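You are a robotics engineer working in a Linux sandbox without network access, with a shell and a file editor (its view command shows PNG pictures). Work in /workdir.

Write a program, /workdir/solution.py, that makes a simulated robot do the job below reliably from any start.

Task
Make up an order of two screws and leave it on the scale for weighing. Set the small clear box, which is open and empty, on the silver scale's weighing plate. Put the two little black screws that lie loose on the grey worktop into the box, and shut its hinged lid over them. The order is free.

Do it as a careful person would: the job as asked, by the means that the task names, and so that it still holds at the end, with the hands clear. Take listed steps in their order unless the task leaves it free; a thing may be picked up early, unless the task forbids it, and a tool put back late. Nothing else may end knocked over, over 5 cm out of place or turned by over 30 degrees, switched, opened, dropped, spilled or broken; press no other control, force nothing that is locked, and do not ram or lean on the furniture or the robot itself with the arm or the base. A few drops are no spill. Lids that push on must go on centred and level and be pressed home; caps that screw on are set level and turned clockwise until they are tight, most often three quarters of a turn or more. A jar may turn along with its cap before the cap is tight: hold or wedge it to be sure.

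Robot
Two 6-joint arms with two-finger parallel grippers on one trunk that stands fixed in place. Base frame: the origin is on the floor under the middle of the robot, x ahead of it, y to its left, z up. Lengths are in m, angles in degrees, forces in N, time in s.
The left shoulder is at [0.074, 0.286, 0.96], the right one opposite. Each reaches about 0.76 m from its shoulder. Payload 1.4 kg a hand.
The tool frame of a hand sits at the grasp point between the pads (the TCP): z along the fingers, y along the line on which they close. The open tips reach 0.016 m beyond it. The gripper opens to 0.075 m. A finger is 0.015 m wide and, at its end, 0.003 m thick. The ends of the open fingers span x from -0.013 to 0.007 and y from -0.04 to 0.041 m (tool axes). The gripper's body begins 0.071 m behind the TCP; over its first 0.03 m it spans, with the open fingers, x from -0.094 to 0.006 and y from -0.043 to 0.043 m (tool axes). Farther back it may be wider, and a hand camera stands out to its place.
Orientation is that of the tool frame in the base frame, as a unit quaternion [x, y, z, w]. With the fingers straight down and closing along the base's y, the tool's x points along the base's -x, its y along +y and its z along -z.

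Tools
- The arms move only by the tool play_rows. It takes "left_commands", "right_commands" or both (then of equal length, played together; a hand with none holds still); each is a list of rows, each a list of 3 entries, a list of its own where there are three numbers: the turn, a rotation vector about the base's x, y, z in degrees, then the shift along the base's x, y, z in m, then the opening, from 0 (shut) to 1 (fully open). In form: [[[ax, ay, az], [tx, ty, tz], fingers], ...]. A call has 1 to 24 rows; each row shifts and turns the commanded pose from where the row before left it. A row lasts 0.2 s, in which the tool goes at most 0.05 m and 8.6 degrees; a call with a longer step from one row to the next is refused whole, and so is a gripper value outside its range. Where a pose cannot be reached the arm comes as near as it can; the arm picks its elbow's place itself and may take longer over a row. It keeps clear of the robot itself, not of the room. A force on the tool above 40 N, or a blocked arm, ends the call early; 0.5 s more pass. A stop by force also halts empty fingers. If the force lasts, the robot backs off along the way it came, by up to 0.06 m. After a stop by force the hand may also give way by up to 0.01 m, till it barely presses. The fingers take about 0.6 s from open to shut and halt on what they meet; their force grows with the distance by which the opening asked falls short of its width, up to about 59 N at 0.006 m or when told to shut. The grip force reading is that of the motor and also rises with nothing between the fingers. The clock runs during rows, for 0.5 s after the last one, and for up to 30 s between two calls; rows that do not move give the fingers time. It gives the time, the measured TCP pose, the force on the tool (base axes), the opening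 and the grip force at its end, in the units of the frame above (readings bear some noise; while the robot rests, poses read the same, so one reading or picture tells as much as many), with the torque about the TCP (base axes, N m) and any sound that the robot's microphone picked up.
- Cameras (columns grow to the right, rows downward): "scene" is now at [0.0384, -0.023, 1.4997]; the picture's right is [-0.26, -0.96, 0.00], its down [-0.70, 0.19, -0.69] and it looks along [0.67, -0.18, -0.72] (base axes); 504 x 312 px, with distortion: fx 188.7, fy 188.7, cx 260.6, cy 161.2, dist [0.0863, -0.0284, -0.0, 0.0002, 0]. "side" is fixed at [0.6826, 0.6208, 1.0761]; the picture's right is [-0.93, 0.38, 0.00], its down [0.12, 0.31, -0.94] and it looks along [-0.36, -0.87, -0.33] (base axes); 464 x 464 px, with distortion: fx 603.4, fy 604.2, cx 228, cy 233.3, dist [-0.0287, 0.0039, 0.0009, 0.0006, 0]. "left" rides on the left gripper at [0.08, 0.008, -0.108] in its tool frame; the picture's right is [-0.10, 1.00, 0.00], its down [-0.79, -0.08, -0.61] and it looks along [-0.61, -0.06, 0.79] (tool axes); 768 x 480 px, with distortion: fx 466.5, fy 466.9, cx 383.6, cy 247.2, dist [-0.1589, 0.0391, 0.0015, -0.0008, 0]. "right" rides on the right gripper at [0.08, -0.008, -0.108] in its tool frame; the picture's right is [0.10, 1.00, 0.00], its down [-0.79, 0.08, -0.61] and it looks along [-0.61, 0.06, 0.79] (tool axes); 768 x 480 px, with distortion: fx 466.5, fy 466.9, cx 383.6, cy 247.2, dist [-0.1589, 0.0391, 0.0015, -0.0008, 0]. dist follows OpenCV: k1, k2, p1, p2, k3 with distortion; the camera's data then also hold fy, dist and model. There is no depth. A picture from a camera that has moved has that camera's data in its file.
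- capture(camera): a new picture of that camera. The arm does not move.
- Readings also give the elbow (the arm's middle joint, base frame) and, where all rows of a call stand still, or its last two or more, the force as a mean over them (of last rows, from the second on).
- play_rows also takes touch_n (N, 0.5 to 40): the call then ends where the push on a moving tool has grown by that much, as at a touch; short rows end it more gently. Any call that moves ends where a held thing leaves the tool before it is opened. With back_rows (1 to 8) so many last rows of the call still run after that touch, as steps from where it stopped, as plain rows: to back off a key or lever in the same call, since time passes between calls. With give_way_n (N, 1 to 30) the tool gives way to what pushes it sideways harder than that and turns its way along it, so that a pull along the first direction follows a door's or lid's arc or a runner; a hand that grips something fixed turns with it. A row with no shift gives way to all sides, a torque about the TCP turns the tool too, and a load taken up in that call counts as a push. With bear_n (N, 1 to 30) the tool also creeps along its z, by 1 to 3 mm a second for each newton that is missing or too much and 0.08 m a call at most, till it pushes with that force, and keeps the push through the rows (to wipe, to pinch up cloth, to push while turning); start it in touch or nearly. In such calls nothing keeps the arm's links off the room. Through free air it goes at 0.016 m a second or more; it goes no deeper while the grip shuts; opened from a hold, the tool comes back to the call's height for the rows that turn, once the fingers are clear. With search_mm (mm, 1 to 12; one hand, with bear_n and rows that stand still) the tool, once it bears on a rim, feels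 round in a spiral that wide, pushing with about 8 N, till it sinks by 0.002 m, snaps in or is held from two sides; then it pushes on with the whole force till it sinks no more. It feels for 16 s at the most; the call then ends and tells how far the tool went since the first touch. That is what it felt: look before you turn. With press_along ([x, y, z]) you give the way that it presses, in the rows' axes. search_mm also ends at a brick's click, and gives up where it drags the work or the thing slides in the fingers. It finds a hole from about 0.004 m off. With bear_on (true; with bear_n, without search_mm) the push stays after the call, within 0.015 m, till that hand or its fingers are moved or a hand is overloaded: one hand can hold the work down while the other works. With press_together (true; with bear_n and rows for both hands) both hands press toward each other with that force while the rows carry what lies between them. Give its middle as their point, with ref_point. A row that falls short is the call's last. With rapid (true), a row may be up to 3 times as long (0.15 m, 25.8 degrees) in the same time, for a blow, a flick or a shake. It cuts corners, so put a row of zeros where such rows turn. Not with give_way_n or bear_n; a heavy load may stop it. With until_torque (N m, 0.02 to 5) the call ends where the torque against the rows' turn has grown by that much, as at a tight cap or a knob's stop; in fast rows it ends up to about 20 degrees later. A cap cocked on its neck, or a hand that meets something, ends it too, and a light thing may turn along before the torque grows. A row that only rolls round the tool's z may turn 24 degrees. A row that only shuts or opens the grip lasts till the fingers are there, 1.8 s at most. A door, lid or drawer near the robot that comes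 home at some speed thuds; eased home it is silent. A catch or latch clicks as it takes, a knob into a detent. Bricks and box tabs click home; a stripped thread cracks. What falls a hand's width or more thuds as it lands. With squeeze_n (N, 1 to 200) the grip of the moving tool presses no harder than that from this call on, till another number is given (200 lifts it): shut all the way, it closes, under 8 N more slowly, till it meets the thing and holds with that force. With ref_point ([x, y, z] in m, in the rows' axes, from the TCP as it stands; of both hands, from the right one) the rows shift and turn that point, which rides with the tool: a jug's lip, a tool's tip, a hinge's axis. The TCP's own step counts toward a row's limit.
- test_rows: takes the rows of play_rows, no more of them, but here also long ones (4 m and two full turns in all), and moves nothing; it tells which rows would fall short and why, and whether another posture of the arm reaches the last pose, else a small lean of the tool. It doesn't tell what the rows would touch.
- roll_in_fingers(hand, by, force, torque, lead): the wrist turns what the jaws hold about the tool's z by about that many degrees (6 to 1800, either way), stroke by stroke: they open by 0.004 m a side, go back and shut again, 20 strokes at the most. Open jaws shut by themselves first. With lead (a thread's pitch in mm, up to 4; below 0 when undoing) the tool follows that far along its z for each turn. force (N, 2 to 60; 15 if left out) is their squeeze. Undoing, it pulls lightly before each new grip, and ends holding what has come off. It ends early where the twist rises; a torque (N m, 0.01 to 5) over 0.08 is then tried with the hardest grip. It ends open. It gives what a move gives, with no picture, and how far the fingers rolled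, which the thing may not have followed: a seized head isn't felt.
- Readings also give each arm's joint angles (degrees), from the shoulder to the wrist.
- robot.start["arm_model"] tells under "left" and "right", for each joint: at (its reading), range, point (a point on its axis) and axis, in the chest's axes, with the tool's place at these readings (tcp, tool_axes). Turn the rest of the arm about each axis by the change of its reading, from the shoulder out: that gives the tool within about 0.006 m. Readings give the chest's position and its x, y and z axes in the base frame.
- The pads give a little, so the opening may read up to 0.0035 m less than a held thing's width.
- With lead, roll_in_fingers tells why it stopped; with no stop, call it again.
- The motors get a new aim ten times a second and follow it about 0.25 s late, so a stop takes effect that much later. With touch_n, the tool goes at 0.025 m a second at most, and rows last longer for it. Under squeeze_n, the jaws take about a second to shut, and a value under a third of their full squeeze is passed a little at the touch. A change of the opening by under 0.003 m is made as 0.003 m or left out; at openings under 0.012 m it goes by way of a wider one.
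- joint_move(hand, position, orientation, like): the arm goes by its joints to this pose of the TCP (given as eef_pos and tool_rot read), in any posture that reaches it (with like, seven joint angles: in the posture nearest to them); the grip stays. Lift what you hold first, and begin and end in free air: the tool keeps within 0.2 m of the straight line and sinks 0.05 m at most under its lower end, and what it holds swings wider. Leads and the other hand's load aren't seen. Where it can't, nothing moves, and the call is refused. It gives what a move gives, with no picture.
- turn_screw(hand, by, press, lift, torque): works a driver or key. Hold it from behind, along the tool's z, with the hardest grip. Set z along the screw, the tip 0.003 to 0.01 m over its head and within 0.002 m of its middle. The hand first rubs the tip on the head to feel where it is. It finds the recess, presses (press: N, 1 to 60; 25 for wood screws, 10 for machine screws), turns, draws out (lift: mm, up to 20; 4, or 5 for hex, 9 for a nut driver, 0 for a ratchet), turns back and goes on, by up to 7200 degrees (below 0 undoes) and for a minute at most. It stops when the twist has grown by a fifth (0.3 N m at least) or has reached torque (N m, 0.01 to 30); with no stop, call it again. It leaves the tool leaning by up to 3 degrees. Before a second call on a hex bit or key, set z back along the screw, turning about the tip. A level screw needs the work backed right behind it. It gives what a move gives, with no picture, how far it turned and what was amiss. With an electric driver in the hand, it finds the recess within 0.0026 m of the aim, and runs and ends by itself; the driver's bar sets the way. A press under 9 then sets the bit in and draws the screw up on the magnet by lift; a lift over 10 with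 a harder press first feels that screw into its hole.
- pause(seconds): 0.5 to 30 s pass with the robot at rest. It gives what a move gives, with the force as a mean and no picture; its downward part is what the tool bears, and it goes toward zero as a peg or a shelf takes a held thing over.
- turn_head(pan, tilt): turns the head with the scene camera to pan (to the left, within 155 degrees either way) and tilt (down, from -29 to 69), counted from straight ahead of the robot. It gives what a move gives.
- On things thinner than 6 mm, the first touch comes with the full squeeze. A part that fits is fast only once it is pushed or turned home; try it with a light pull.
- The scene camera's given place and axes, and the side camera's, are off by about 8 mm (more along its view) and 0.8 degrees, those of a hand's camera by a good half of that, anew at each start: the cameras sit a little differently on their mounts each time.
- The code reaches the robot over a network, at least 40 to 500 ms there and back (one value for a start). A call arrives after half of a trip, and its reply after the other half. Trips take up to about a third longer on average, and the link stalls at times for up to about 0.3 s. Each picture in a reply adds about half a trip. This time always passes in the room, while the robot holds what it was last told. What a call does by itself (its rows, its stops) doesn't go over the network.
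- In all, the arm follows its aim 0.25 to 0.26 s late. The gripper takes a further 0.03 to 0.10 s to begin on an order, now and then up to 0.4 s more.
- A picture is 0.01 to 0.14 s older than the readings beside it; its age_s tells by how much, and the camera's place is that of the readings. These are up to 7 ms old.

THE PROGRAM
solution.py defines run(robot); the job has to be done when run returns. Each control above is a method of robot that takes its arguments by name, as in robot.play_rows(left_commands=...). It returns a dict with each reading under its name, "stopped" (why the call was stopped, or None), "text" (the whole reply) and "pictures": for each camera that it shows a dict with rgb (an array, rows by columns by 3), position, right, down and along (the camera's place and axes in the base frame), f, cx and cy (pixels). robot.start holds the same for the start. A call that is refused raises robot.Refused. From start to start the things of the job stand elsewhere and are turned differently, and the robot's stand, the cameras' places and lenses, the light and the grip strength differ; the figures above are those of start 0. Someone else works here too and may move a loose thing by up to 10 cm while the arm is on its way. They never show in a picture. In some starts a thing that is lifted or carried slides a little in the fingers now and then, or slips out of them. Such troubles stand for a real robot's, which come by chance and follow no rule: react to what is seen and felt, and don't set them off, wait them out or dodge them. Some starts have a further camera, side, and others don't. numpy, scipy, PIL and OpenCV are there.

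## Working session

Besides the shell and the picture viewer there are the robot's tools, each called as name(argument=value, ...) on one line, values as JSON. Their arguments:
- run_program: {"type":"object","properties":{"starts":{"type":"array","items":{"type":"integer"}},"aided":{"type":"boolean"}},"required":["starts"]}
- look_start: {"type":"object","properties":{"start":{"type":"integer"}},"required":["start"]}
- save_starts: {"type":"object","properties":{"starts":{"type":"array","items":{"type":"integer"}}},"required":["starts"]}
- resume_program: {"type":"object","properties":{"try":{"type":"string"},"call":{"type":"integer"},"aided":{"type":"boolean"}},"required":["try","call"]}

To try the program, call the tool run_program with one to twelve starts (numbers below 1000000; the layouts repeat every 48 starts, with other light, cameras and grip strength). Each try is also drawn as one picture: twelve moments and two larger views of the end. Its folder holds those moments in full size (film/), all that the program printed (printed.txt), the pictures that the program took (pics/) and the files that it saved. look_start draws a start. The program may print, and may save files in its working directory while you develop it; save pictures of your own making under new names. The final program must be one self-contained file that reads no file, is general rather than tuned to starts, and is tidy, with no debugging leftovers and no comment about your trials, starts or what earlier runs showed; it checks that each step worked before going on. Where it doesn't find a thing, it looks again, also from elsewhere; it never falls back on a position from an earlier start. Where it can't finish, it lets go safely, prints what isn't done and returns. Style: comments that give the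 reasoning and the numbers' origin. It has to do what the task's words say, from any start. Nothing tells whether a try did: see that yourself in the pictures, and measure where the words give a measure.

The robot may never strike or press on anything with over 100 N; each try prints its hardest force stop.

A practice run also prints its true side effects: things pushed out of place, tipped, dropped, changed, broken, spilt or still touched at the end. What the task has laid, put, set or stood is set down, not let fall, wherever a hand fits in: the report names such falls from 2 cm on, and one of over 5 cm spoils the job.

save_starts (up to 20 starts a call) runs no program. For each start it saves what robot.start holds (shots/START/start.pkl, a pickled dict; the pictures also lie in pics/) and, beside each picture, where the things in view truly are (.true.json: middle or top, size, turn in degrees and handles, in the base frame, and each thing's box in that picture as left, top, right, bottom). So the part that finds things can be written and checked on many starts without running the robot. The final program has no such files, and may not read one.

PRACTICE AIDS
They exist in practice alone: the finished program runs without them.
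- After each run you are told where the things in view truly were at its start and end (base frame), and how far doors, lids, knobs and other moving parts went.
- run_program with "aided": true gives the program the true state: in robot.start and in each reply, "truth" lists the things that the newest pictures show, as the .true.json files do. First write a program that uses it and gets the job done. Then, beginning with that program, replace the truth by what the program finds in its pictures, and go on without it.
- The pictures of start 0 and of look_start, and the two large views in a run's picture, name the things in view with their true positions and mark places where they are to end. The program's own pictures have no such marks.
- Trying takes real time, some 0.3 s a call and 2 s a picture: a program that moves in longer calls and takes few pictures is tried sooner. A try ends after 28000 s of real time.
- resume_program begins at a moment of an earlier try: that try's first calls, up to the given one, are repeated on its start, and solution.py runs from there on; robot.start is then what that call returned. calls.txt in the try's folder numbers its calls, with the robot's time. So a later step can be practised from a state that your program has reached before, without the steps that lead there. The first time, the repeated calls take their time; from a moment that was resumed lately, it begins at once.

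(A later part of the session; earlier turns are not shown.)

```bash
cd /workdir; wc -l src/*.py src_v2/*.py; cat build.py; cat src/a_base.py
```

```text
   184 src/a_base.py
   281 src/b_map.py
   343 src/c_find.py
   273 src/d_arm.py
   188 src/e_plan.py
   490 src/f_job.py
    59 src/z_tap.py
   161 src_v2/a_base.py
   251 src_v2/b_map.py
   322 src_v2/c_find.py
   248 src_v2/d_arm.py
   188 src_v2/e_plan.py
   490 src_v2/f_job.py
    59 src_v2/z_tap.py
  3537 total
import sys,glob
# build.py [final] | [exp file] [resume_try call]
a=sys.argv[1:]
parts=[open(f).read() for f in sorted(glob.glob('/workdir/src/[a-y]_*.py'))]
if a and a[0]=='final':
    open('/workdir/solution.py','w').write(''.join(parts)); sys.exit()
exp=open(a.pop(0)).read() if a and a[0].endswith('.py') else 'main = run\n'
res=(a[0],int(a[1])) if a else None
open('/workdir/solution.py','w').write(''.join(parts)+'\n\n'+exp+f'\nRESUME={res!r}\n'+open('/workdir/src/z_tap.py').read())
"""Make up an order of two screws: set the clear box on the scale, put both screws in and shut its lid.

A screw is 11 mm long, while the arms' readings are off by several millimetres and degrees. So the program goes by
the two hand cameras, which see the fingertips and the work in one picture:

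1. It ties their pictures together by the worktop's speckle. That calibrates both arms, anew at each start.
2. It finds the scale, the box and the screws by fitting their shapes to the pictures.
3. It plans each grip for the arm and lean that leave the most room, and looks again just before it grips.
4. It checks each step by the fingers' gap, by a picture or by the lid's click. After a setback it lifts the hand
   clear, looks for what has moved, and goes on from the first step that isn't done.

Lengths are in m, angles in degrees and places in the base frame, unless a comment says otherwise. The sizes of the
things and of the hand are measured ones; where the things stand comes from the pictures alone.
"""
from contextlib import suppress
from functools import lru_cache
from itertools import product
from typing import NamedTuple

import cv2
import numpy as np
from scipy.ndimage import map_coordinates
from scipy.optimize import minimize
from scipy.spatial.transform import Rotation


# ---- Geometry, and the arms' joints ----

UP = np.array([0.0, 0.0, 1.0])
TOP = 0.78  # the worktop's height
# The fingers' corner on the camera's side (tool axes). It is the lowest point of a hand that leans forward, and the
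# camera sees it, so every pose is given by this point rather than by the TCP.
TIP = np.array([0.006, 0.0, 0.016])
# A finger's outline as its camera sees it (tool axes, y counted from the pad's face).
FINGER = np.array([[6, 10.9, -20], [6, 6.7, -8], [6, 4.7, 4], [6, 2.5, 16], [6, 0, 16],
                   [-5, 0, 16], [-15.7, 0, 5], [-24.1, 0, -7]]) * 1e-3


def turn(vector):
    """Rotation matrix of a rotation vector in degrees."""
    return cv2.Rodrigues(np.radians(np.asarray(vector, float)))[0]


def turn_of(matrix):
    """Rotation vector, in degrees, of a rotation matrix."""
    return Rotation.from_matrix(matrix).as_rotvec(degrees=True)


def norm(vector):
    return float(np.linalg.norm(vector))


def wrap(angle, period=360.0):
    return (angle + period / 2) % period - period / 2


def cross(a, b):
    """The cross product, written out because the planner needs it faster than numpy gives it."""
    return np.array([a[1] * b[2] - a[2] * b[1], a[2] * b[0] - a[0] * b[2], a[0] * b[1] - a[1] * b[0]])


def angle_about(axis, a, b):
    """Angle that turns a into b about the axis."""
    a, b = a - axis * (a @ axis), b - axis * (b @ axis)
    return np.degrees(np.arctan2(axis @ cross(a, b), a @ b))


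def ahead(heading):
    return turn([0, 0, heading])[:, 0]


def attitude(heading, lean=0.0, bank=0.0):
    """Tool axes of a hand that points down, turned to a heading, leaning its tips forward and banked sideways."""
    return turn([0, 0, heading]) @ turn([bank, 0, 0]) @ turn([0, -lean, 0]) @ np.diag([-1.0, 1.0, -1.0])


def camera_pose(picture):
    axes = np.array([picture["right"], picture["down"], picture["along"]], float).T
    return np.array(picture["position"], float), Rotation.from_matrix(axes).as_matrix()


class Kinematics:
    """One arm by the robot's own arm model. Errors, friction and limits all lie in the joints, so they are needed."""

    JOINTS = [0, 1, 3, 4, 5, 6]  # swing, shoulder, elbow, wrist pitch, yaw and roll; the model's third never moves

    def __init__(self, model, chest):
        self.at = np.array(model["at"])[self.JOINTS]
        self.range = np.array(model["range"])[self.JOINTS]
        self.points = np.array(model["point"])[self.JOINTS] + chest
        axes = np.array(model["axis"])[self.JOINTS]
        self.axes = axes / np.linalg.norm(axes, axis=1)[:, None]
        self.tcp = np.array(model["tcp"]) + chest
        self.tool = Rotation.from_matrix(np.array(model["tool_axes"]).T).as_matrix()
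        roll_point, roll_axis = self.points[5], self.axes[5]
        self.wrist = roll_point + roll_axis * ((self.points[4] - roll_point) @ roll_axis)

    def links(self, joints):
        """How each link has moved from the model's posture, as (rotation, shift)."""
        rotation, shift, moves = np.eye(3), np.zeros(3), []
        for point, axis, change in zip(self.points, self.axes, joints - self.at):
            step = turn(axis * change)
            shift, rotation = shift + rotation @ (point - step @ point), rotation @ step
            moves.append((rotation, shift))
        return moves

    def forward(self, joints):
        rotation, shift = self.links(joints)[-1]
        return rotation @ self.tcp + shift, rotation @ self.tool

    def inverse(self, tcp, tool):
        """Joint angles (elbow up) for a tool pose; beyond the arm's length, those of the stretched arm."""
        axes, points, pitch_axis = self.axes, self.points, self.axes[1]
        total = tool @ self.tool.T
        wrist = tcp + total @ (self.wrist - self.tcp)
        # The swing brings the wrist into the arm's plane, in which shoulder, elbow and wrist pitch all turn.
        swing = angle_about(axes[0], self.wrist - points[0], wrist - points[0])
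        back = turn(-swing * axes[0])
        wrist, total = back @ (wrist - points[0]) + points[0], back @ total
        # The tool's turn then fixes the sum of those three, the yaw and the roll.
        roll_axis = total @ axes[5]
        yaw_axis = cross(pitch_axis, roll_axis) * np.sign(cross(pitch_axis, axes[5]) @ axes[4])
        pitch = angle_about(pitch_axis, axes[4], yaw_axis)
        pitched = turn(pitch * pitch_axis)
        yaw = angle_about(axes[4], axes[5], pitched.T @ roll_axis)
        roll = angle_about(axes[5], axes[4], turn(-yaw * axes[4]) @ pitched.T @ total @ axes[4])
        # What is left is the triangle of upper arm and forearm.
        spans = np.array([wrist - pitched @ (self.wrist - points[3]) - points[1],
                          points[2] - points[1], points[3] - points[2]])
        goal, upper, fore = spans - np.outer(spans @ pitch_axis, pitch_axis)
        cosine = (goal @ goal - upper @ upper - fore @ fore) / (2 * norm(upper) * norm(fore))
        bend = angle_about(pitch_axis, upper, fore)
        elbow = np.sign(bend) * np.degrees(np.arccos(np.clip(cosine, -1, 1))) - bend
        shoulder = angle_about(pitch_axis, upper + turn(elbow * pitch_axis) @ fore, goal)
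        return self.at + [swing, shoulder, elbow, pitch - shoulder - elbow, yaw, roll]

    def weight_moments(self, joints):
        """Moments (N m) of the arm's weight about its joints. Guessed masses will do, as the sag per N m is fitted."""
        moves = self.links(joints)
        masses = [(2, 1.2, (self.points[2] + self.points[3]) / 2), (3, 0.8, self.points[4]),
                  (5, 0.9, self.wrist + 0.06 * self.tool[:, 2])]
        moments = np.zeros(6)
        for link, mass, centre in masses:
            centre = moves[link][0] @ centre + moves[link][1]
            for j in range(link + 1):
                arm = centre - moves[j][0] @ self.points[j] - moves[j][1]
                axis = moves[j][0] @ self.axes[j]
                moments[j] += 9.8 * mass * (arm[0] * axis[1] - arm[1] * axis[0])
        return moments


class Calibration:
    """What lies between one arm's readings and the truth."""

    # How large each error is likely to be: six joint offsets, which add up to the 2 to 6 degrees that the robot's
    # description gives; the sag of four joints (degrees per N m); the camera's turn on its mount, also as described;
    # and what measure_fingertips leaves of the camera's shift.
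    SPREAD = np.r_[[1.5, 1.0, 1.0, 2.5, 2.5, 2.5], [0.1, 0.1, 0.5, 0.5], [0.5] * 3, [0.0003, 0.0003, 0.0006]]

    def __init__(self, kinematics, picture, tcp, tool):
        self.kinematics = kinematics
        place, axes = camera_pose(picture)
        self.given_place, self.given_axes = tool.T @ (place - tcp), tool.T @ axes
        self.tip_seen = (TIP - self.given_place) @ self.given_axes  # the fingertips in the camera's axes
        self.errors = np.zeros(len(self.SPREAD))

    def slack(self, moments, errors):
        """True joint angles less their readings."""
        return errors[:6] + np.r_[0, errors[6:10], 0] * moments

    def mount(self, errors=None):
        """The camera's true place and axes, in the tool's axes."""
        errors = self.errors if errors is None else errors
        axes = self.given_axes @ turn(errors[10:13])
        return TIP - axes @ (self.tip_seen + errors[13:16]), axes

    def true_pose(self, tcp, tool):
        joints = self.kinematics.inverse(tcp, tool)
        return self.kinematics.forward(joints + self.slack(self.kinematics.weight_moments(joints), self.errors))

    def joints_for(self, tcp, tool):
        """What the joints read when the tool truly has this pose."""
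        joints = self.kinematics.inverse(tcp, tool)
        return joints - self.slack(self.kinematics.weight_moments(joints), self.errors)
```

```bash
cd /workdir; cat src/b_map.py; cat src/z_tap.py
```

```text
# ---- Pictures, and where they were taken from ----

# A floor plan of all that the arms can reach, in cells that are about as fine as the worktop's speckle.
GRID = 0.001
GRID_X, GRID_Y = np.meshgrid(np.arange(0.24, 0.82, GRID), np.arange(-0.38, 0.40, GRID))
GRID_POINTS = np.dstack([GRID_X, GRID_Y, np.full_like(GRID_X, TOP)]).astype(np.float32)
# Matched patches that a picture needs to correct the hand's place, and to serve as a reference for other pictures.
PLACED, WELL_PLACED = 40, 60


def blur(image, sigma):
    return cv2.GaussianBlur(image, (0, 0), sigma)


def disc(radius):
    return cv2.getStructuringElement(cv2.MORPH_ELLIPSE, (2 * radius + 1,) * 2)


def sample(image, pixels, order=1):
    return map_coordinates(image, [pixels[..., 1], pixels[..., 0]], order=order)


def hit_plane(place, axes, rays, height):
    directions = rays @ axes.T
    return place + directions * ((height - place[2]) / np.minimum(directions[:, 2], -1e-3))[:, None]


def climb(score, start, steps):
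    """The nearest maximum of a score, and its value."""
    start, steps = np.asarray(start, float), np.asarray(steps, float)
    simplex = np.r_[np.zeros((1, len(start))), np.eye(len(start))]
    best = minimize(lambda x: -score(start + x * steps), simplex[0], method="Nelder-Mead",
                    options=dict(initial_simplex=simplex, xatol=0.05, fatol=1e-3))
    return start + best.x * steps, -best.fun


class View:
    """A hand camera's picture, with the best estimate of where it was taken from."""

    def __init__(self, picture, calibration, gap, touching=False):
        self.rgb, self.calibration, self.gap, self.touching = picture["rgb"], calibration, gap, touching
        self.focal = picture["f"]
        self.matrix = np.array([[picture["f"], 0, picture["cx"]],
                                [0, picture.get("fy", picture["f"]), picture["cy"]], [0, 0, 1.0]])
        self.distortion = np.array(picture.get("dist", [0] * 5), float)
        place, axes = camera_pose(picture)
        tool = axes @ calibration.given_axes.T
        self.joints = calibration.kinematics.inverse(place - tool @ calibration.given_place, tool)
        self.moments = calibration.kinematics.weight_moments(self.joints)
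        self.place, self.axes = self.predicted(calibration.errors)
        # In logarithms, contrasts don't depend on the light; the 8 grey levels keep the grain of dark parts down.
        self.grey = np.log(self.rgb.astype(np.float32).mean(2) + 8)
        self.free = self.beside_hand(8)
        self.matches = 0
        self.seen = self.speckle = self.worktop = self.flattened_from = None

    def predicted(self, errors):
        """The camera's pose by the arm's calibration alone."""
        tcp, tool = self.calibration.kinematics.forward(self.joints + self.calibration.slack(self.moments, errors))
        place, axes = self.calibration.mount(errors)
        return tcp + tool @ place, tool @ axes

    def pixels(self, seen):
        """Pixels of points given in the camera's axes. Far outside the picture the lens model would fold back."""
        depth = np.maximum(seen[..., 2], 1e-4)
        x, y = np.clip(seen[..., 0] / depth, -1.4, 1.4), np.clip(seen[..., 1] / depth, -1.4, 1.4)
        k1, k2, p1, p2, k3 = self.distortion.tolist()
        (fx, _, cx), (_, fy, cy), _ = self.matrix.tolist()
        r = x * x + y * y
        gain = 1 + r * (k1 + r * (k2 + r * k3))
        return np.stack([fx * (x * gain + 2 * p1 * x * y + p2 * (r + 2 * x * x)) + cx,
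                         fy * (y * gain + p1 * (r + 2 * y * y) + 2 * p2 * x * y) + cy], -1)

    def project(self, points):
        return self.pixels((points - self.place.astype(points.dtype)) @ self.axes.astype(points.dtype))

    def back_project(self, pixels, height):
        flat = cv2.undistortPointsIter(np.asarray(pixels, float).reshape(-1, 1, 2), self.matrix, self.distortion,
                                       None, None, (cv2.TERM_CRITERIA_COUNT, 20, 0))[:, 0]
        return hit_plane(self.place, self.axes, np.c_[flat, np.ones(len(flat))], height)

    def beside_hand(self, margin):
        """A mask of the pixels that the fingers' tips and roots and the gripper's body leave free."""
        place, axes = self.calibration.mount()
        root = np.array([(6, 0, -8), (6, 6.7, -8), (8, 27, -48), (8, 27, -66), (8, 0, -66), (-15.7, 0, 5),
                         (-80, 0, -60), (-80, 27, -60)]) * 1e-3
        parts = [(part + [0, self.gap / 2, 0]) * [1, side, 1] for part in (FINGER[1:7], root) for side in (-1, 1)]
        parts.append(np.array(list(product((0.008, -0.05), (-0.065, 0.065), (-0.056, -0.09)))))
        free = np.ones(self.grey.shape, np.uint8)
        for part in parts:
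            cv2.fillConvexPoly(free, cv2.convexHull(self.pixels((part - place) @ axes).astype(np.int32)), 0)
        return cv2.erode(free, disc(margin))

    def flatten(self):
        """Lay the picture flat on the floor plan and keep only the speckle: detail of 0.7 to 2.5 cells."""
        pixels = self.project(GRID_POINTS)
        distance = np.linalg.norm(GRID_POINTS - self.place.astype(np.float32), axis=2)
        pixel_size = distance / np.float32(self.focal)
        self.seen = cv2.remap(self.free, pixels, None, cv2.INTER_NEAREST) > 0
        # Where a pixel smears over three cells no speckle is left; where many fall on one, they must be averaged.
        self.seen &= pixel_size * distance / (self.place[2] - TOP) < 3 * GRID
        near = np.clip(2 - pixel_size / (0.3 * GRID), 0, 1)
        fine, coarse = (cv2.remap(blur(self.grey, s), pixels, None, cv2.INTER_LINEAR) for s in (0.7, 2.0))
        weight = self.seen.astype(np.float32)
        flat = (fine + (coarse - fine) * near) * weight
        band = (blur(flat, 0.7) / (blur(weight, 0.7) + 1e-6) - blur(flat, 2.5) / (blur(weight, 2.5) + 1e-6)) * weight
        energy = np.sqrt(blur(band * band, 4))
        self.speckle = band / (energy + np.float32(0.005))
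        # The speckle's contrast is 1 to 5 %; plain things have less, and edges more.
        self.worktop = self.seen & (energy > 0.008) & (energy < 0.05)
        self.flattened_from = self.place.copy(), self.axes.copy()

    def rays_of(self, cells):
        """The rays, in the camera's axes, that were laid on these cells."""
        points = np.c_[GRID_POINTS[0, 0, :2] + cells * GRID, np.full(len(cells), TOP)]
        seen = (points - self.flattened_from[0]) @ self.flattened_from[1]
        return seen / seen[:, 2:]


def measure_fingertips(views):
    """Fit the fingers' outline to one hand's pictures, best with different gaps: that gives the camera's true seat."""
    calibration = views[0].calibration
    share = np.linspace(0.12, 0.88, 5)[:, None, None]
    points = (FINGER[:-1] + share * np.diff(FINGER, axis=0)).reshape(-1, 3)
    along = np.tile(np.diff(FINGER, axis=0), (len(share), 1)) * 0.01
    edges = []
    for view in views:
        smooth = blur(view.grey, 1.0)
        slopes = cv2.Sobel(smooth, -1, 1, 0) / 8, cv2.Sobel(smooth, -1, 0, 1) / 8
        for side in (-1, 1):
            outline = (points + [0, view.gap / 2, 0]) * [1, side, 1]
            seen = (outline - calibration.given_place) @ calibration.given_axes
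            step = view.pixels(seen + (along * [side, 1, side]) @ calibration.given_axes) - view.pixels(seen)
            outward = np.c_[-step[:, 1], step[:, 0]] / np.linalg.norm(step, axis=1)[:, None]
            edges.append((view, seen, outward, slopes))

    def score(shift, order=1):
        """The fingers are nearly black, so an edge that darkens outward counts half."""
        total = 0
        for view, seen, outward, slopes in edges:
            pixels = view.pixels(seen + shift[..., None, :])
            rise = sample(slopes[0], pixels, order) * outward[:, 0] + sample(slopes[1], pixels, order) * outward[:, 1]
            total = total + np.tanh(np.maximum(rise, -0.5 * rise) / 0.06).mean(-1)
        return total / len(edges)

    # A hand camera sits some 5 mm off its given place; three times that is searched, in steps of about two pixels.
    across = np.arange(-16, 16.1, 0.7)
    shifts = np.stack(np.meshgrid(across, across, np.arange(-15, 15.1, 3)), -1).reshape(-1, 3) * 1e-3
    shift, _ = climb(score, shifts[np.argmax(score(shifts, 0))], [3e-4, 3e-4, 1e-3])
    calibration.tip_seen = (TIP - calibration.given_place) @ calibration.given_axes + shift


def match_speckle(a, b, reach):
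    """Rays of both views to the same worktop spots, searched within reach cells; None if there are too few."""
    half, pitch = 12, 14  # patches of 25 mm hold enough grains to be unique
    inside = cv2.erode(a.seen.astype(np.uint8), np.ones((2 * half + 1,) * 2, np.uint8), borderValue=0) > 0
    pad = reach + half
    other = cv2.copyMakeBorder(b.speckle, pad, pad, pad, pad, cv2.BORDER_CONSTANT)
    pairs = []
    for i, j in np.argwhere((inside & b.seen)[::pitch, ::pitch]) * pitch:
        patch = a.speckle[i - half:i + half + 1, j - half:j + half + 1]
        likeness = cv2.matchTemplate(other[i:i + 2 * pad + 1, j:j + 2 * pad + 1], patch, cv2.TM_CCOEFF_NORMED)
        _, peak, _, (u, v) = cv2.minMaxLoc(likeness)
        if peak < 0.45 or min(u, v) < 1 or max(u, v) > 2 * reach - 1:
            continue
        row, column = likeness[v, u - 1:u + 2].copy(), likeness[v - 1:v + 2, u].copy()
        likeness[max(v - 3, 0):v + 4, max(u - 3, 0):u + 4] = 0
        # A straight edge matches all along itself, so only a lone peak counts. A parabola finds its top between cells.
        if likeness.max() < 0.8 * peak:
            du, dv = ((s[2] - s[0]) / (2 * (2 * s[1] - s[0] - s[2]) + 1e-6) for s in (row, column))
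            pairs.append([j, i, j + u - reach + du, i + v - reach + dv])
    if len(pairs) < 8:
        return None
    # Points of one plane obey one homography; this sorts out the things that stand on the worktop.
    pairs = np.array(pairs)
    homography, agree = cv2.findHomography(pairs[:, :2], pairs[:, 2:], cv2.RANSAC, 1.0)
    if homography is None or agree.sum() < 8:
        return None
    pairs = pairs[agree[:, 0] > 0]
    return a.rays_of(pairs[:, :2]), b.rays_of(pairs[:, 2:])


class WorktopMap:
    """Ties all pictures together by the worktop's speckle, and calibrates both arms with them."""

    def __init__(self, calibrations):
        self.calibrations, self.views, self.links = calibrations, [], []

    def begin(self, views):
        """Start afresh. Uncalibrated pictures lie centimetres apart, so they are matched widely, then finely."""
        self.views = list(views)
        for reach in (45, 8):
            for view in views:
                view.flatten()
            self.links = []
            for k, view in enumerate(views):
                self.link(view, views[:k], reach, len(views))
            self.adjust(views)
        for view in views:
            view.flatten()

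    def add(self, view):
        """Place one more picture. Those from nearly the same spot are left out, as they would hand on their errors."""
        known = [v for v in self.views if v.matches >= WELL_PLACED and norm(v.place - view.place) > 0.05]
        self.views.append(view)
        for reach in (20, 6):
            self.links = [link for link in self.links if link[0] is not view]
            view.flatten()
            self.link(view, known, reach, 3)
            self.adjust([view])
        view.flatten()

    def link(self, view, others, reach, most):
        """Match a view with those others that overlap it most."""
        view.matches = 0
        for other in sorted(others, key=lambda v: -np.count_nonzero(v.seen & view.seen))[:most]:
            rays = match_speckle(view, other, reach)
            if rays:
                self.links.append((view, other, *rays))
                view.matches += len(rays[0])
                other.matches += len(rays[0])

    def adjust(self, views):
        """Gauss-Newton over these views' poses and both arms' calibration; residuals count in their likely sizes."""
        size = len(Calibration.SPREAD)
        slots = {c: np.arange(size) + size * k for k, c in enumerate(self.calibrations)}
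        slots.update({v: np.arange(6) + size * len(self.calibrations) + 6 * k for k, v in enumerate(views)})
        count = size * len(self.calibrations) + 6 * len(views)
        unit = np.array([0.001] * 3 + [0.2] * 3)

        def nudged(view, step):
            step = step * unit
            return view.place + step[:3], turn(step[3:]) @ view.axes

        def off_model(view, errors, step):
            """The arm's model is good to 0.5 mm and 0.2 degrees, but fingers that touch something bend the arm."""
            place, axes = nudged(view, step)
            expected = view.predicted(view.calibration.errors + errors * Calibration.SPREAD)
            off = np.r_[(place - expected[0]) / 0.0005, turn_of(axes @ expected[1].T) / 0.2]
            return off / (5 if view.touching else 1)

        def mismatch(link, step_a, step_b):
            """Where each picture's spots fall in the other, in units of 1.5 px."""
            a, b, rays_a, rays_b = link
            pose_a, pose_b = nudged(a, step_a), nudged(b, step_b)
            in_b = (hit_plane(*pose_a, rays_a, TOP) - pose_b[0]) @ pose_b[1]
            in_a = (hit_plane(*pose_b, rays_b, TOP) - pose_a[0]) @ pose_a[1]
            return np.r_[in_b / in_b[:, 2:] - rays_b, in_a / in_a[:, 2:] - rays_a][:, :2].ravel() * a.focal / 1.5

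        def accumulate(residual, subject, owners, sizes, softness):
            """Add one group of residuals, with numeric derivatives and with outliers weighed down."""
            zero = np.zeros(sum(sizes))
            value = residual(subject, *np.split(zero, sizes[:1]))
            active = np.concatenate([np.full(n, o in slots) for o, n in zip(owners, sizes)])
            index = np.concatenate([slots[o] for o in owners if o in slots])
            slope = np.array([residual(subject, *np.split(step * 0.01, sizes[:1])) - value
                              for step in np.eye(len(zero))[active]]) / 0.01
            weight = 1 / np.sqrt(1 + (value / softness) ** 2)
            normal[np.ix_(index, index)] += (slope * weight) @ slope.T
            gradient[index] += (slope * weight) @ value

        for _ in range(12):
            normal, gradient = np.zeros((count, count)), np.zeros(count)
            for calibration in self.calibrations:
                normal[slots[calibration], slots[calibration]] += 1
                gradient[slots[calibration]] += calibration.errors / calibration.SPREAD
            for view in self.views:
                if view.matches or view in slots:
                    accumulate(off_model, view, (view.calibration, view), (size, 6), 3.0)
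            for link in self.links:
                if link[0] in slots or link[1] in slots:
                    accumulate(mismatch, link, link[:2], (6, 6), 0.7)
            change = -np.linalg.solve(normal, gradient)
            for calibration in self.calibrations:
                calibration.errors += change[slots[calibration]] * calibration.SPREAD
            for view in views:
                view.place, view.axes = nudged(view, change[slots[view]])
            if np.abs(change).max() < 0.05:
                break


import pickle, time, os
np.set_printoptions(precision=1, suppress=True, linewidth=200)
TAP = None
class Tap:
    """dev only: records calls; replays the first calls of an earlier try"""
    def __init__(self, robot, replay=None, upto=0):
        global TAP
        TAP = self; self.loud = False
        self.robot, self.log, self.old, self.upto = robot, [], replay, upto
        self.start = replay[0][2] if replay else robot.start
        self.log.append(('start', {}, self.start))
        self.Refused = robot.Refused if robot is not None else KeyError
    def live(self): return len(self.log) > self.upto
    def __getattr__(self, name):
        def call(**kw):
            if not self.live():
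                n, _, reply = self.old[len(self.log)]
                assert n == name, (len(self.log), n, name)
            else:
                if self.robot is None: raise EOFError('log ends')
                reply = getattr(self.robot, name)(**kw)
            self.log.append((name, kw, reply))
            if self.live() or self.loud:
                extra = [l for l in reply.get('text', '').split('\n') if 'sound' in l.lower() or 'heard' in l.lower()]
                if reply.get('stopped') or extra: out(f"#{len(self.log)-1} !!", reply.get('stopped') or '', *extra)
            return reply
        return call
    def save(self): pickle.dump(self.log, open('log.pkl', 'wb'))
def out(*a):
    if TAP.robot is None: print(*a)
    else: print(*a, file=open('notes.txt', 'a'))
def truth_line(tr):
    out = []
    for t in tr or []:
        if t['name'] == 'clear screw box': out.append(f"box {t['centre']} y{t['yaw']:.0f} t{t['tilt']}")
        if t['name'] == 'screw box lid': out.append(f"lid {t['now']}")
        if t['name'] == 'motor screw' and t['yaw'] not in (-70, -115): out.append(f"scr {t['centre']} y{t['yaw']:.0f}")
    return ' | '.join(out)
def ps(p): return f'({p.point[0]:.4f},{p.point[1]:.4f},{p.yaw:.1f}; {p.score:.2f})'
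def fmt(x):
    if isinstance(x, Place): return ps(x)
    if isinstance(x, Plan): return f"<{x.cost:.1f} {x.arm and x.arm.name} {fmt(x.pose)} {fmt(x.goal) if x.goal is not None else ''}>"
    if isinstance(x, Pose): return f"{(x.tip * 1000).round()} h{x.heading:.0f} l{x.lean:.0f} b{x.bank:.0f}"
    return str(x)
def note(*a, truth=False):
    if not (TAP.live() or TAP.loud): return
    if a and a[0] == 'SETBACK' and TAP.robot is not None: print(f'#{len(TAP.log)-1}', str(a[1])[:70])
    if a and isinstance(a[0], Arm):
        arm, r = a[0], a[0].reply; h = arm.name
        a = (a[1], (arm.measured().tip - (a[2].tip if len(a) > 2 else 0)) * 1000, 'F', r[h + '_contact_force'], 'gap', r[h + '_finger_gap'], r[h + '_finger_force'], *a[3:])
    out(f"#{len(TAP.log)-1}", *map(fmt, a), truth_line(TAP.log[-1][2].get('truth')) if truth else '')
def tell(robot, tag='', cam='side'):
    robot.capture(camera=cam); note(tag, truth=True)
def run(robot):
    tap = Tap(robot, pickle.load(open(f'/workdir/runs/{RESUME[0]}/log.pkl', 'rb')), RESUME[1]) if RESUME else Tap(robot)
    try: main(tap)
    finally: tap.save()
```

```bash
cd /workdir; cat src/c_find.py
```

```text
# ---- Finding the things ----

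# The scale's own x axis points away from its display and tare button, which lie at the near end of its flat top.
PLATE = TOP + 0.018
SCALE_HALF, SCALE_CORNER = np.array([0.110, 0.085]), 0.02
PAN_MIDDLE, PAN_HALF = np.array([0.018, 0.0, 0.0]), np.array([0.070, 0.070])
DISPLAY_MIDDLE, DISPLAY_HALF = np.array([-0.086, 0.0]), np.array([0.0125, 0.0305])
BUTTON_MIDDLE, BUTTON_RADIUS = np.array([-0.086, -0.055]), 0.0085
# The box's own x axis runs along its hinge, which is on the side of +y. It is measured to the middle of its walls.
BOX_HALF, BOX_HEIGHT, BOX_FLOOR = np.array([0.0305, 0.0165]), 0.011, 0.003
HINGE = np.array([0.0, 0.017, 0.012])
LID_WIDTH, LID_OPEN = 0.034, 150.0
# An M3 x 8 with a cap head. Lying on its head's rim and its end, it has its middle 2.5 mm over the ground.
SCREW_LENGTH, SCREW_HEAD, SCREW_AXIS = 0.011, 0.0053, 0.0025
# Corners of the part of the worktop in which the arms can work.
WORK_LOW, WORK_HIGH = np.array([0.28, -0.34]), np.array([0.76, 0.36])


class Place:
    """Where a thing stands: the point under its middle, its turn about the vertical, and how well it was seen."""

    def __init__(self, x, y, z, yaw, score=0.0):
        self.point, self.yaw, self.score = np.array([x, y, z]), wrap(yaw), score
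        self.axes = turn([0, 0, yaw])

    def to_world(self, points):
        return np.asarray(points) @ self.axes.T + self.point

    def to_local(self, points):
        return (np.asarray(points) - self.point) @ self.axes

    def near(self, other, distance, angle=180.0):
        return norm(self.point - other.point) < distance and abs(wrap(self.yaw - other.yaw)) <= angle


def along_lines(corners, spacing, closed=True):
    """Points along a polygon's sides, each with the side's direction (rows of six)."""
    corners = np.array(corners, float)
    rows = []
    for a, b in zip(corners, np.roll(corners, -1, 0) if closed else corners[1:]):
        count = max(1, round(norm(b - a) / spacing))
        rows += [np.r_[a + (b - a) * (k + 0.5) / count, (b - a) / norm(b - a)] for k in range(count)]
    return np.array(rows)


def rectangle(half, z, middle=(0, 0)):
    return [(middle[0] + i * half[0], middle[1] + j * half[1], z) for i, j in ((1, 1), (-1, 1), (-1, -1), (1, -1))]


def scale_outline(spacing):
    """The top's rim, and the display and button, which tell the front from the back and so count double."""
    corners = np.array([ahead(90 * k + angle) for k in range(4) for angle in (0, 30, 60, 90)]) * SCALE_CORNER
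    rim = np.repeat(rectangle(SCALE_HALF - SCALE_CORNER, 0), 4, axis=0) + corners
    button = [np.r_[BUTTON_MIDDLE, 0] + BUTTON_RADIUS * ahead(angle) for angle in range(0, 360, 45)]
    return np.r_[along_lines(rim, spacing * 2), along_lines(rectangle(DISPLAY_HALF, 0, DISPLAY_MIDDLE), spacing),
                 along_lines(button, spacing)]


def lid_point(angle, out, along=0.0):
    """A point of the lid, so far out from the hinge, in the box's own axes."""
    return HINGE + [along, -out * np.cos(np.radians(angle)), out * np.sin(np.radians(angle))]


def tray_outline(spacing):
    """The walls' top and, since it shows more faintly, with fewer points their foot."""
    return np.r_[along_lines(rectangle(BOX_HALF, BOX_HEIGHT - 0.0005), spacing),
                 along_lines(rectangle(BOX_HALF, 0.0008), spacing * 1.5)]


def lid_outline(angle, spacing):
    corners = [lid_point(angle, out, side * BOX_HALF[0])
               for out, side in ((0.001, 1), (LID_WIDTH, 1), (LID_WIDTH, -1), (0.001, -1))]
    return along_lines(corners, spacing, closed=False)


def box_outline(angle, spacing):
    return np.r_[tray_outline(spacing), lid_outline(angle, spacing)]


def edge_field(view, distance):
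    """Edges as complex numbers: angle twice the edge's direction, strength up to 1 (half at 2.5 % a pixel)."""
    smooth = blur(view.grey, np.clip(0.0008 * view.focal / distance, 1.0, 2.5))
    slope = cv2.Sobel(smooth, -1, 1, 0) / 8 + 1j * cv2.Sobel(smooth, -1, 0, 1) / 8
    return -slope ** 2 / (np.abs(slope) ** 2 + 0.025 ** 2) * view.free


def ridge_field(view, distance):
    """The same for the clear box, whose edges show as bluish lines 1 mm wide or, in flat light, as faint steps."""
    sigma = np.clip(0.0005 * view.focal / distance, 1.1, 2.2)
    colours = np.log(view.rgb.astype(np.float32) + 10)
    smooth = blur(colours[..., 2] - 0.5 * colours[..., 0], sigma)
    xx, yy, xy = (cv2.Sobel(smooth, -1, *order) * sigma ** 2 / 4 for order in ((2, 0), (0, 2), (1, 1)))
    bend = (xx - yy) + 2j * xy
    slope = (cv2.Sobel(smooth, -1, 1, 0) + 1j * cv2.Sobel(smooth, -1, 0, 1)) * sigma / 8
    field = bend * np.clip(-(xx + yy) / (np.abs(bend) + 1e-6), 0, 1) - 0.25 * slope ** 2 / (np.abs(slope) + 1e-6)
    return field / (np.abs(field) + 1e-6) * np.tanh(np.abs(field) / 0.012) * view.free


def agreement(values, step):
    """How well field values agree (-1 to 1) with lines whose direction in the picture is that complex step."""
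    return ((values[..., 0] + 1j * values[..., 1]) * np.conj(step) / (step + 1e-9)).real


class Evidence:
    """How well lines in space agree with the edges or ridges of some pictures."""

    def __init__(self, views, field_of, near):
        self.views = views
        fields = [field_of(v, norm(v.place - near)) for v in views]
        self.fields = [np.dstack([f.real, f.imag, v.free]).astype(np.float32) for f, v in zip(fields, views)]

    def at(self, outline, place):
        """The summed agreement of each piece of an outline, and the number of pictures that show it."""
        points, directions = place.to_world(outline[:, :3]), outline[:, 3:] @ place.axes.T
        total, shown = 0, 0
        for view, field in zip(self.views, self.fields):
            pixels = view.project(points)
            step = view.project(points + 0.001 * directions) - pixels
            values = np.stack([sample(field[..., k], pixels) for k in range(3)], -1)
            total = total + agreement(values, step[..., 0] + 1j * step[..., 1])
            shown = shown + values[..., 2]
        return total, shown

    def score(self, outline, place):
        """About the mean agreement. A piece that is in view but doesn't show counts against; a hidden one doesn't."""
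        total, shown = self.at(outline, place)
        return np.mean((total - 0.1 * shown) / np.maximum(shown, 1) ** 0.7) / max(shown.max(), 1) ** 0.3

    def refine(self, outline, place):
        z = place.point[2]
        best, score = climb(lambda p: self.score(outline, Place(p[0], p[1], z, p[2])),
                            [*place.point[:2], place.yaw], [0.001, 0.001, 1.5])
        return Place(best[0], best[1], z, best[2], score)

    def search(self, outline, low, high, z, yaws, cell, keep=5):
        """The likeliest places of an outline whose middle lies between two corners of the floor plan.

        Each height (in steps of 2 mm) and direction (in steps of 15 degrees) of a piece gets one map of agreement
        over the floor plan. Trying a turn at all places then only takes adding up shifted maps.
        """
        border = int(np.linalg.norm(outline[:, :2], axis=1).max() / cell) + 2
        xs, ys = (np.arange(a - border * cell, b + border * cell, cell) for a, b in zip(low, high))
        plan = np.dstack([*np.meshgrid(xs, ys), np.zeros((len(ys), len(xs)))]).astype(np.float32)
        fields = [blur(f, 0.8) for f in self.fields]

        @lru_cache(maxsize=None)
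        def layer(height):
            points, looks = plan + np.float32([0, 0, z + height * 0.002]), []
            for view, field in zip(self.views, fields):
                pixels = view.project(points)
                steps = [(view.project(points + 0.002 * axis) - pixels).view(np.complex64)[..., 0]
                         for axis in np.eye(3, dtype=np.float32)]
                looks.append((cv2.remap(field, pixels, None, cv2.INTER_LINEAR), steps))
            return looks

        @lru_cache(maxsize=None)
        def piece_map(height, heading, rise):
            direction = turn([0, 0, heading * 15]) @ turn([0, -rise * 15, 0])[:, 0]
            summed, shown = 0, 0
            for values, steps in layer(height):
                summed = summed + agreement(values, sum(float(d) * s for d, s in zip(direction, steps)))
                shown = shown + values[..., 2]
            return summed / np.maximum(shown, 1) ** 0.7

        rows, columns = len(ys) - 2 * border, len(xs) - 2 * border
        found = []
        for yaw in yaws:
            axes, total = turn([0, 0, yaw]), np.zeros((rows, columns), np.float32)
            for point, along in zip(outline[:, :3] @ axes.T, outline[:, 3:] @ axes.T):
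                upward = round(np.degrees(np.arcsin(along[2])) / 15)
                around = round(np.degrees(np.arctan2(along[1], along[0])) / 15) % (24 if upward else 12)
                j, i = np.round(point[:2] / cell).astype(int) + border
                total += piece_map(round(point[2] / 0.002), around, upward)[i:i + rows, j:j + columns]
            _, peak, _, (j, i) = cv2.minMaxLoc(total)
            found.append(Place(xs[j + border], ys[i + border], z, yaw, peak))
        distinct = []
        for place in sorted(found, key=lambda p: -p.score):
            if not any(place.near(other, 4 * cell, 10) for other in distinct):
                distinct.append(place)
        return distinct[:keep]


def find_scale(views):
    """The scale's likeliest place. Steps of 3 degrees and 2 mm keep its rim within about an edge's width."""
    evidence = Evidence(views, edge_field, np.r_[(WORK_LOW + WORK_HIGH) / 2, PLATE])
    guesses = evidence.search(scale_outline(0.008), WORK_LOW + 0.08, WORK_HIGH - 0.08, PLATE, range(0, 360, 3), 0.002)
    return max((evidence.refine(scale_outline(0.004), g) for g in guesses), key=lambda p: p.score)


def scale_is_missing(view, scale):
    """Whether a picture that takes in a good part of the scale's place lacks its edges there."""
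    evidence, outline = Evidence([view], edge_field, scale.point), scale_outline(0.004)
    place = evidence.refine(outline, scale)
    total, shown = evidence.at(outline, place)
    return shown.mean() > 0.3 and (total.sum() < 0.3 * shown.sum() or not place.near(scale, 0.015))


def find_box(views, low, high, z, angle):
    """Places on the level z that may be the box with its lid at that angle, the likeliest first."""
    evidence = Evidence(views, ridge_field, np.r_[(low + high) / 2, z])
    guesses = evidence.search(box_outline(angle, 0.006), low, high, z, range(0, 360, 4), 0.0015)
    return sorted((evidence.refine(box_outline(angle, 0.003), g) for g in guesses), key=lambda p: -p.score)


def refind_box(view, box, reach, angles):
    """The box within that reach and 24 degrees of its last place, and which of these lid angles fits best."""
    evidence = Evidence([view], ridge_field, box.point)
    outline = box_outline(angles[0], 0.005) if len(angles) == 1 else tray_outline(0.004)
    low, high = box.point[:2] - reach, box.point[:2] + reach
    fits = []
    for guess in evidence.search(outline, low, high, box.point[2], box.yaw + np.arange(-24, 25, 3), 0.001, 3):
        tray = evidence.refine(outline, guess)
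        angle = angles[np.argmax([evidence.score(lid_outline(a, 0.003), tray) for a in angles])]
        fits.append((evidence.refine(box_outline(angle, 0.003), tray), angle))
    return max(fits, key=lambda fit: fit[0].score)


def scale_distance(scale, points):
    """How far points lie outside the scale's rounded footprint (negative inside)."""
    beyond = np.abs(scale.to_local(points)[..., :2]) - (SCALE_HALF - SCALE_CORNER)
    return np.linalg.norm(np.maximum(beyond, 0), axis=-1) + np.minimum(beyond.max(-1), 0) - SCALE_CORNER


def hidden_by_scale(view, scale, points, margin):
    """Whether worktop points lie under the scale or, as this view looks, behind it."""
    raised = view.place + (points - view.place) * (view.place[2] - PLATE) / (view.place[2] - points[..., 2:])
    return np.minimum(scale_distance(scale, points), scale_distance(scale, raised)) < margin


def cabinet_feet(view, scale):
    """In every fourth row of the floor plan, the nearest point that is clearly bluer than the worktop."""
    pixels = view.project(GRID_POINTS)
    colours = blur(np.log(view.rgb.astype(np.float32) + 6), 1.0)
    blueness = cv2.remap(colours[..., 2] - colours[..., 0], pixels, None, cv2.INTER_LINEAR)
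    blue = blueness > np.median(blueness[view.worktop]) + 0.35
    # The scale's top mirrors the cabinet, and the box's edges are bluish too, but thinner than 5 mm.
    blue &= cv2.remap(view.free, pixels, None, cv2.INTER_NEAREST) > 0
    blue &= ~hidden_by_scale(view, scale, GRID_POINTS, 0.004)
    blue = cv2.morphologyEx(blue.astype(np.uint8), cv2.MORPH_OPEN, np.ones((5, 5), np.uint8)) > 0
    rows = np.flatnonzero(blue.any(1))[::4]
    return [GRID_POINTS[i, j] for i, j in zip(rows, blue[rows].argmax(1))]


def find_cabinet(views, scale):
    """The foot of the blue parts cabinet's front, its x axis pointing into the cabinet; None if it isn't seen."""
    feet = np.array([foot for view in views if view.matches >= WELL_PLACED for foot in cabinet_feet(view, scale)])
    if len(feet) < 15:
        return None
    # The front is the line with the most points within 5 mm behind it and the fewest before it.
    fronts = []
    for yaw in np.arange(-60, 60.1, 0.5):
        depths = np.sort(feet @ ahead(yaw))
        support = np.searchsorted(depths, depths + 0.005) - np.arange(len(depths)) * 1.5
        fronts.append(Place(*ahead(yaw)[:2] * depths[support.argmax()], TOP, yaw, support.max()))
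    best = max(fronts, key=lambda front: front.score)
    if best.score < 12:
        return None
    local = best.to_local(feet)
    (depth, slope), _ = climb(lambda p: np.exp(-((local[:, 0] - p[0] - p[1] * local[:, 1]) / 0.002) ** 2).sum(),
                              [0.002, 0], [0.001, 0.005])
    return Place(*best.to_world([depth, 0, 0]), best.yaw - np.degrees(slope))


def darkness(view):
    """How much darker each pixel is than its surroundings, from 0 to 1; a glint counts as the dark beside it."""
    bright = blur(view.rgb.astype(np.float32).mean(2), 0.8)
    dulled = cv2.morphologyEx(bright, cv2.MORPH_OPEN, disc(3))
    around = cv2.morphologyEx(dulled, cv2.MORPH_CLOSE, disc(11))  # just wider than a screw's head at the fingertips
    glints = cv2.dilate((bright > np.maximum(1.2 * around, 2 * dulled)).astype(np.uint8), disc(2))
    return np.clip(1 - (np.where(glints, dulled, bright) + 2) / (around + 2), 0, 1)


def dark_at(view, point):
    """Whether something dark lies within 6 px (about 2 mm from close by) of this point."""
    return cv2.getRectSubPix(darkness(view) * view.free, (13, 13), tuple(view.project(point))).max() > 0.5


class Screw(Place):
    """A screw that lies with its head toward -x, or one that has fallen and stands on its head."""

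    def __init__(self, x, y, z, yaw, score=0.0, upright=False):
        super().__init__(x, y, z, yaw, score)
        self.upright = upright

    def shape(self, view, origin, size, fine=3):
        """Its silhouette in a window of the picture: head and shank, which the head tilts by 1 in 10."""
        ring = np.radians(np.arange(0, 360, 30))
        shape = np.zeros((size * fine, size * fine), np.uint8)
        for ends, radius in (((-0.0055, -0.0025), 0.00275), ((-0.0025, 0.0055), 0.0015)):
            x, y, z = np.array([(end, radius * np.cos(a), radius * np.sin(a)) for end in ends for a in ring]).T
            points = np.c_[z, y, x + SCREW_LENGTH / 2] if self.upright else np.c_[x, y, z + SCREW_AXIS - 0.1 * x]
            pixels = (view.project(self.to_world(points)) - origin + 0.5) * fine - 0.5
            cv2.fillConvexPoly(shape, cv2.convexHull(np.round(pixels).astype(np.int32)), 255)
        return blur(cv2.resize(shape, (size, size), interpolation=cv2.INTER_AREA).astype(np.float32) / 255, 1.0)


def fit_screw(view, dark, pixel, z):
    """The screw that best explains a dark spot, in a window of 18 mm; its score is the likeness, up to 1."""
    half = int(0.009 * view.focal / norm(view.back_project([pixel], z)[0] - view.place)) + 3
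    slack = half // 2 + 1
    origin = np.round(pixel) - half
    window = cv2.getRectSubPix(dark, (2 * (half + slack) + 1,) * 2, tuple((origin + half).astype(float)))

    def fit(yaw, upright=False):
        height = z + (SCREW_LENGTH / 2 if upright else SCREW_AXIS)
        guess = Screw(*view.back_project([pixel], height)[0, :2], z, yaw, upright=upright)
        likeness = cv2.matchTemplate(window, guess.shape(view, origin, 2 * half + 1), cv2.TM_CCOEFF_NORMED)
        _, score, _, shift = cv2.minMaxLoc(likeness)
        return Screw(*view.back_project([pixel + np.array(shift) - slack], height)[0, :2], z, yaw, score, upright)

    rough = max(map(fit, range(0, 360, 20)), key=lambda screw: screw.score)
    lying = max([rough] + [fit(rough.yaw + by) for by in (-10, -5, 5, 10)], key=lambda screw: screw.score)
    # A standing screw looks much like one that lies along the line of sight, and is far rarer.
    standing = fit(0, upright=True)
    return standing if standing.score > lying.score + 0.03 else lying


def spot_screws(view, z, allowed):
    """Screws lying by themselves on the level z, at points that pass the test given; the likeliest first."""
    dark = darkness(view)
    count, labels, stats, middles = cv2.connectedComponentsWithStats((dark > 0.4).astype(np.uint8))
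    points = view.back_project(middles, z + SCREW_AXIS)
    # A finger or the worktop's edge (over 60 px long) close to a screw must not spoil its likeness.
    large = np.r_[False, stats[1:, 2:4].max(1) > 60]
    dark[cv2.dilate(large[labels].astype(np.uint8), disc(2)) > 0] = 0
    found = []
    for k in np.flatnonzero(allowed(points[1:])) + 1 if count > 1 else ():
        # A screw covers 24 mm2 end on and 40 mm2 from the side; glints take from that, and its shadow adds to it.
        _, _, width, height, area = stats[k]
        pixel_size = norm(points[k] - view.place) / view.focal
        if not (8e-6 < area * pixel_size ** 2 < 9e-5 and max(width, height) * pixel_size < 0.018):
            continue
        spot = (labels == k).astype(np.uint8)
        ring = (cv2.dilate(spot, disc(6)) > cv2.dilate(spot, disc(2))) & (view.free > 0)
        if view.free[spot > 0].mean() < 0.7 or not ring.any():
            continue
        # The corner of a shadow is no darker than the rest of it; a screw is darker than all around it.
        contrast = np.percentile(view.grey[ring], 15) - np.percentile(view.grey[spot > 0], 25)
        if contrast > 0.2:
            found.append(fit_screw(view, dark, middles[k], z))
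    return sorted((screw for screw in found if screw.score > 0.7), key=lambda screw: -screw.score)
```

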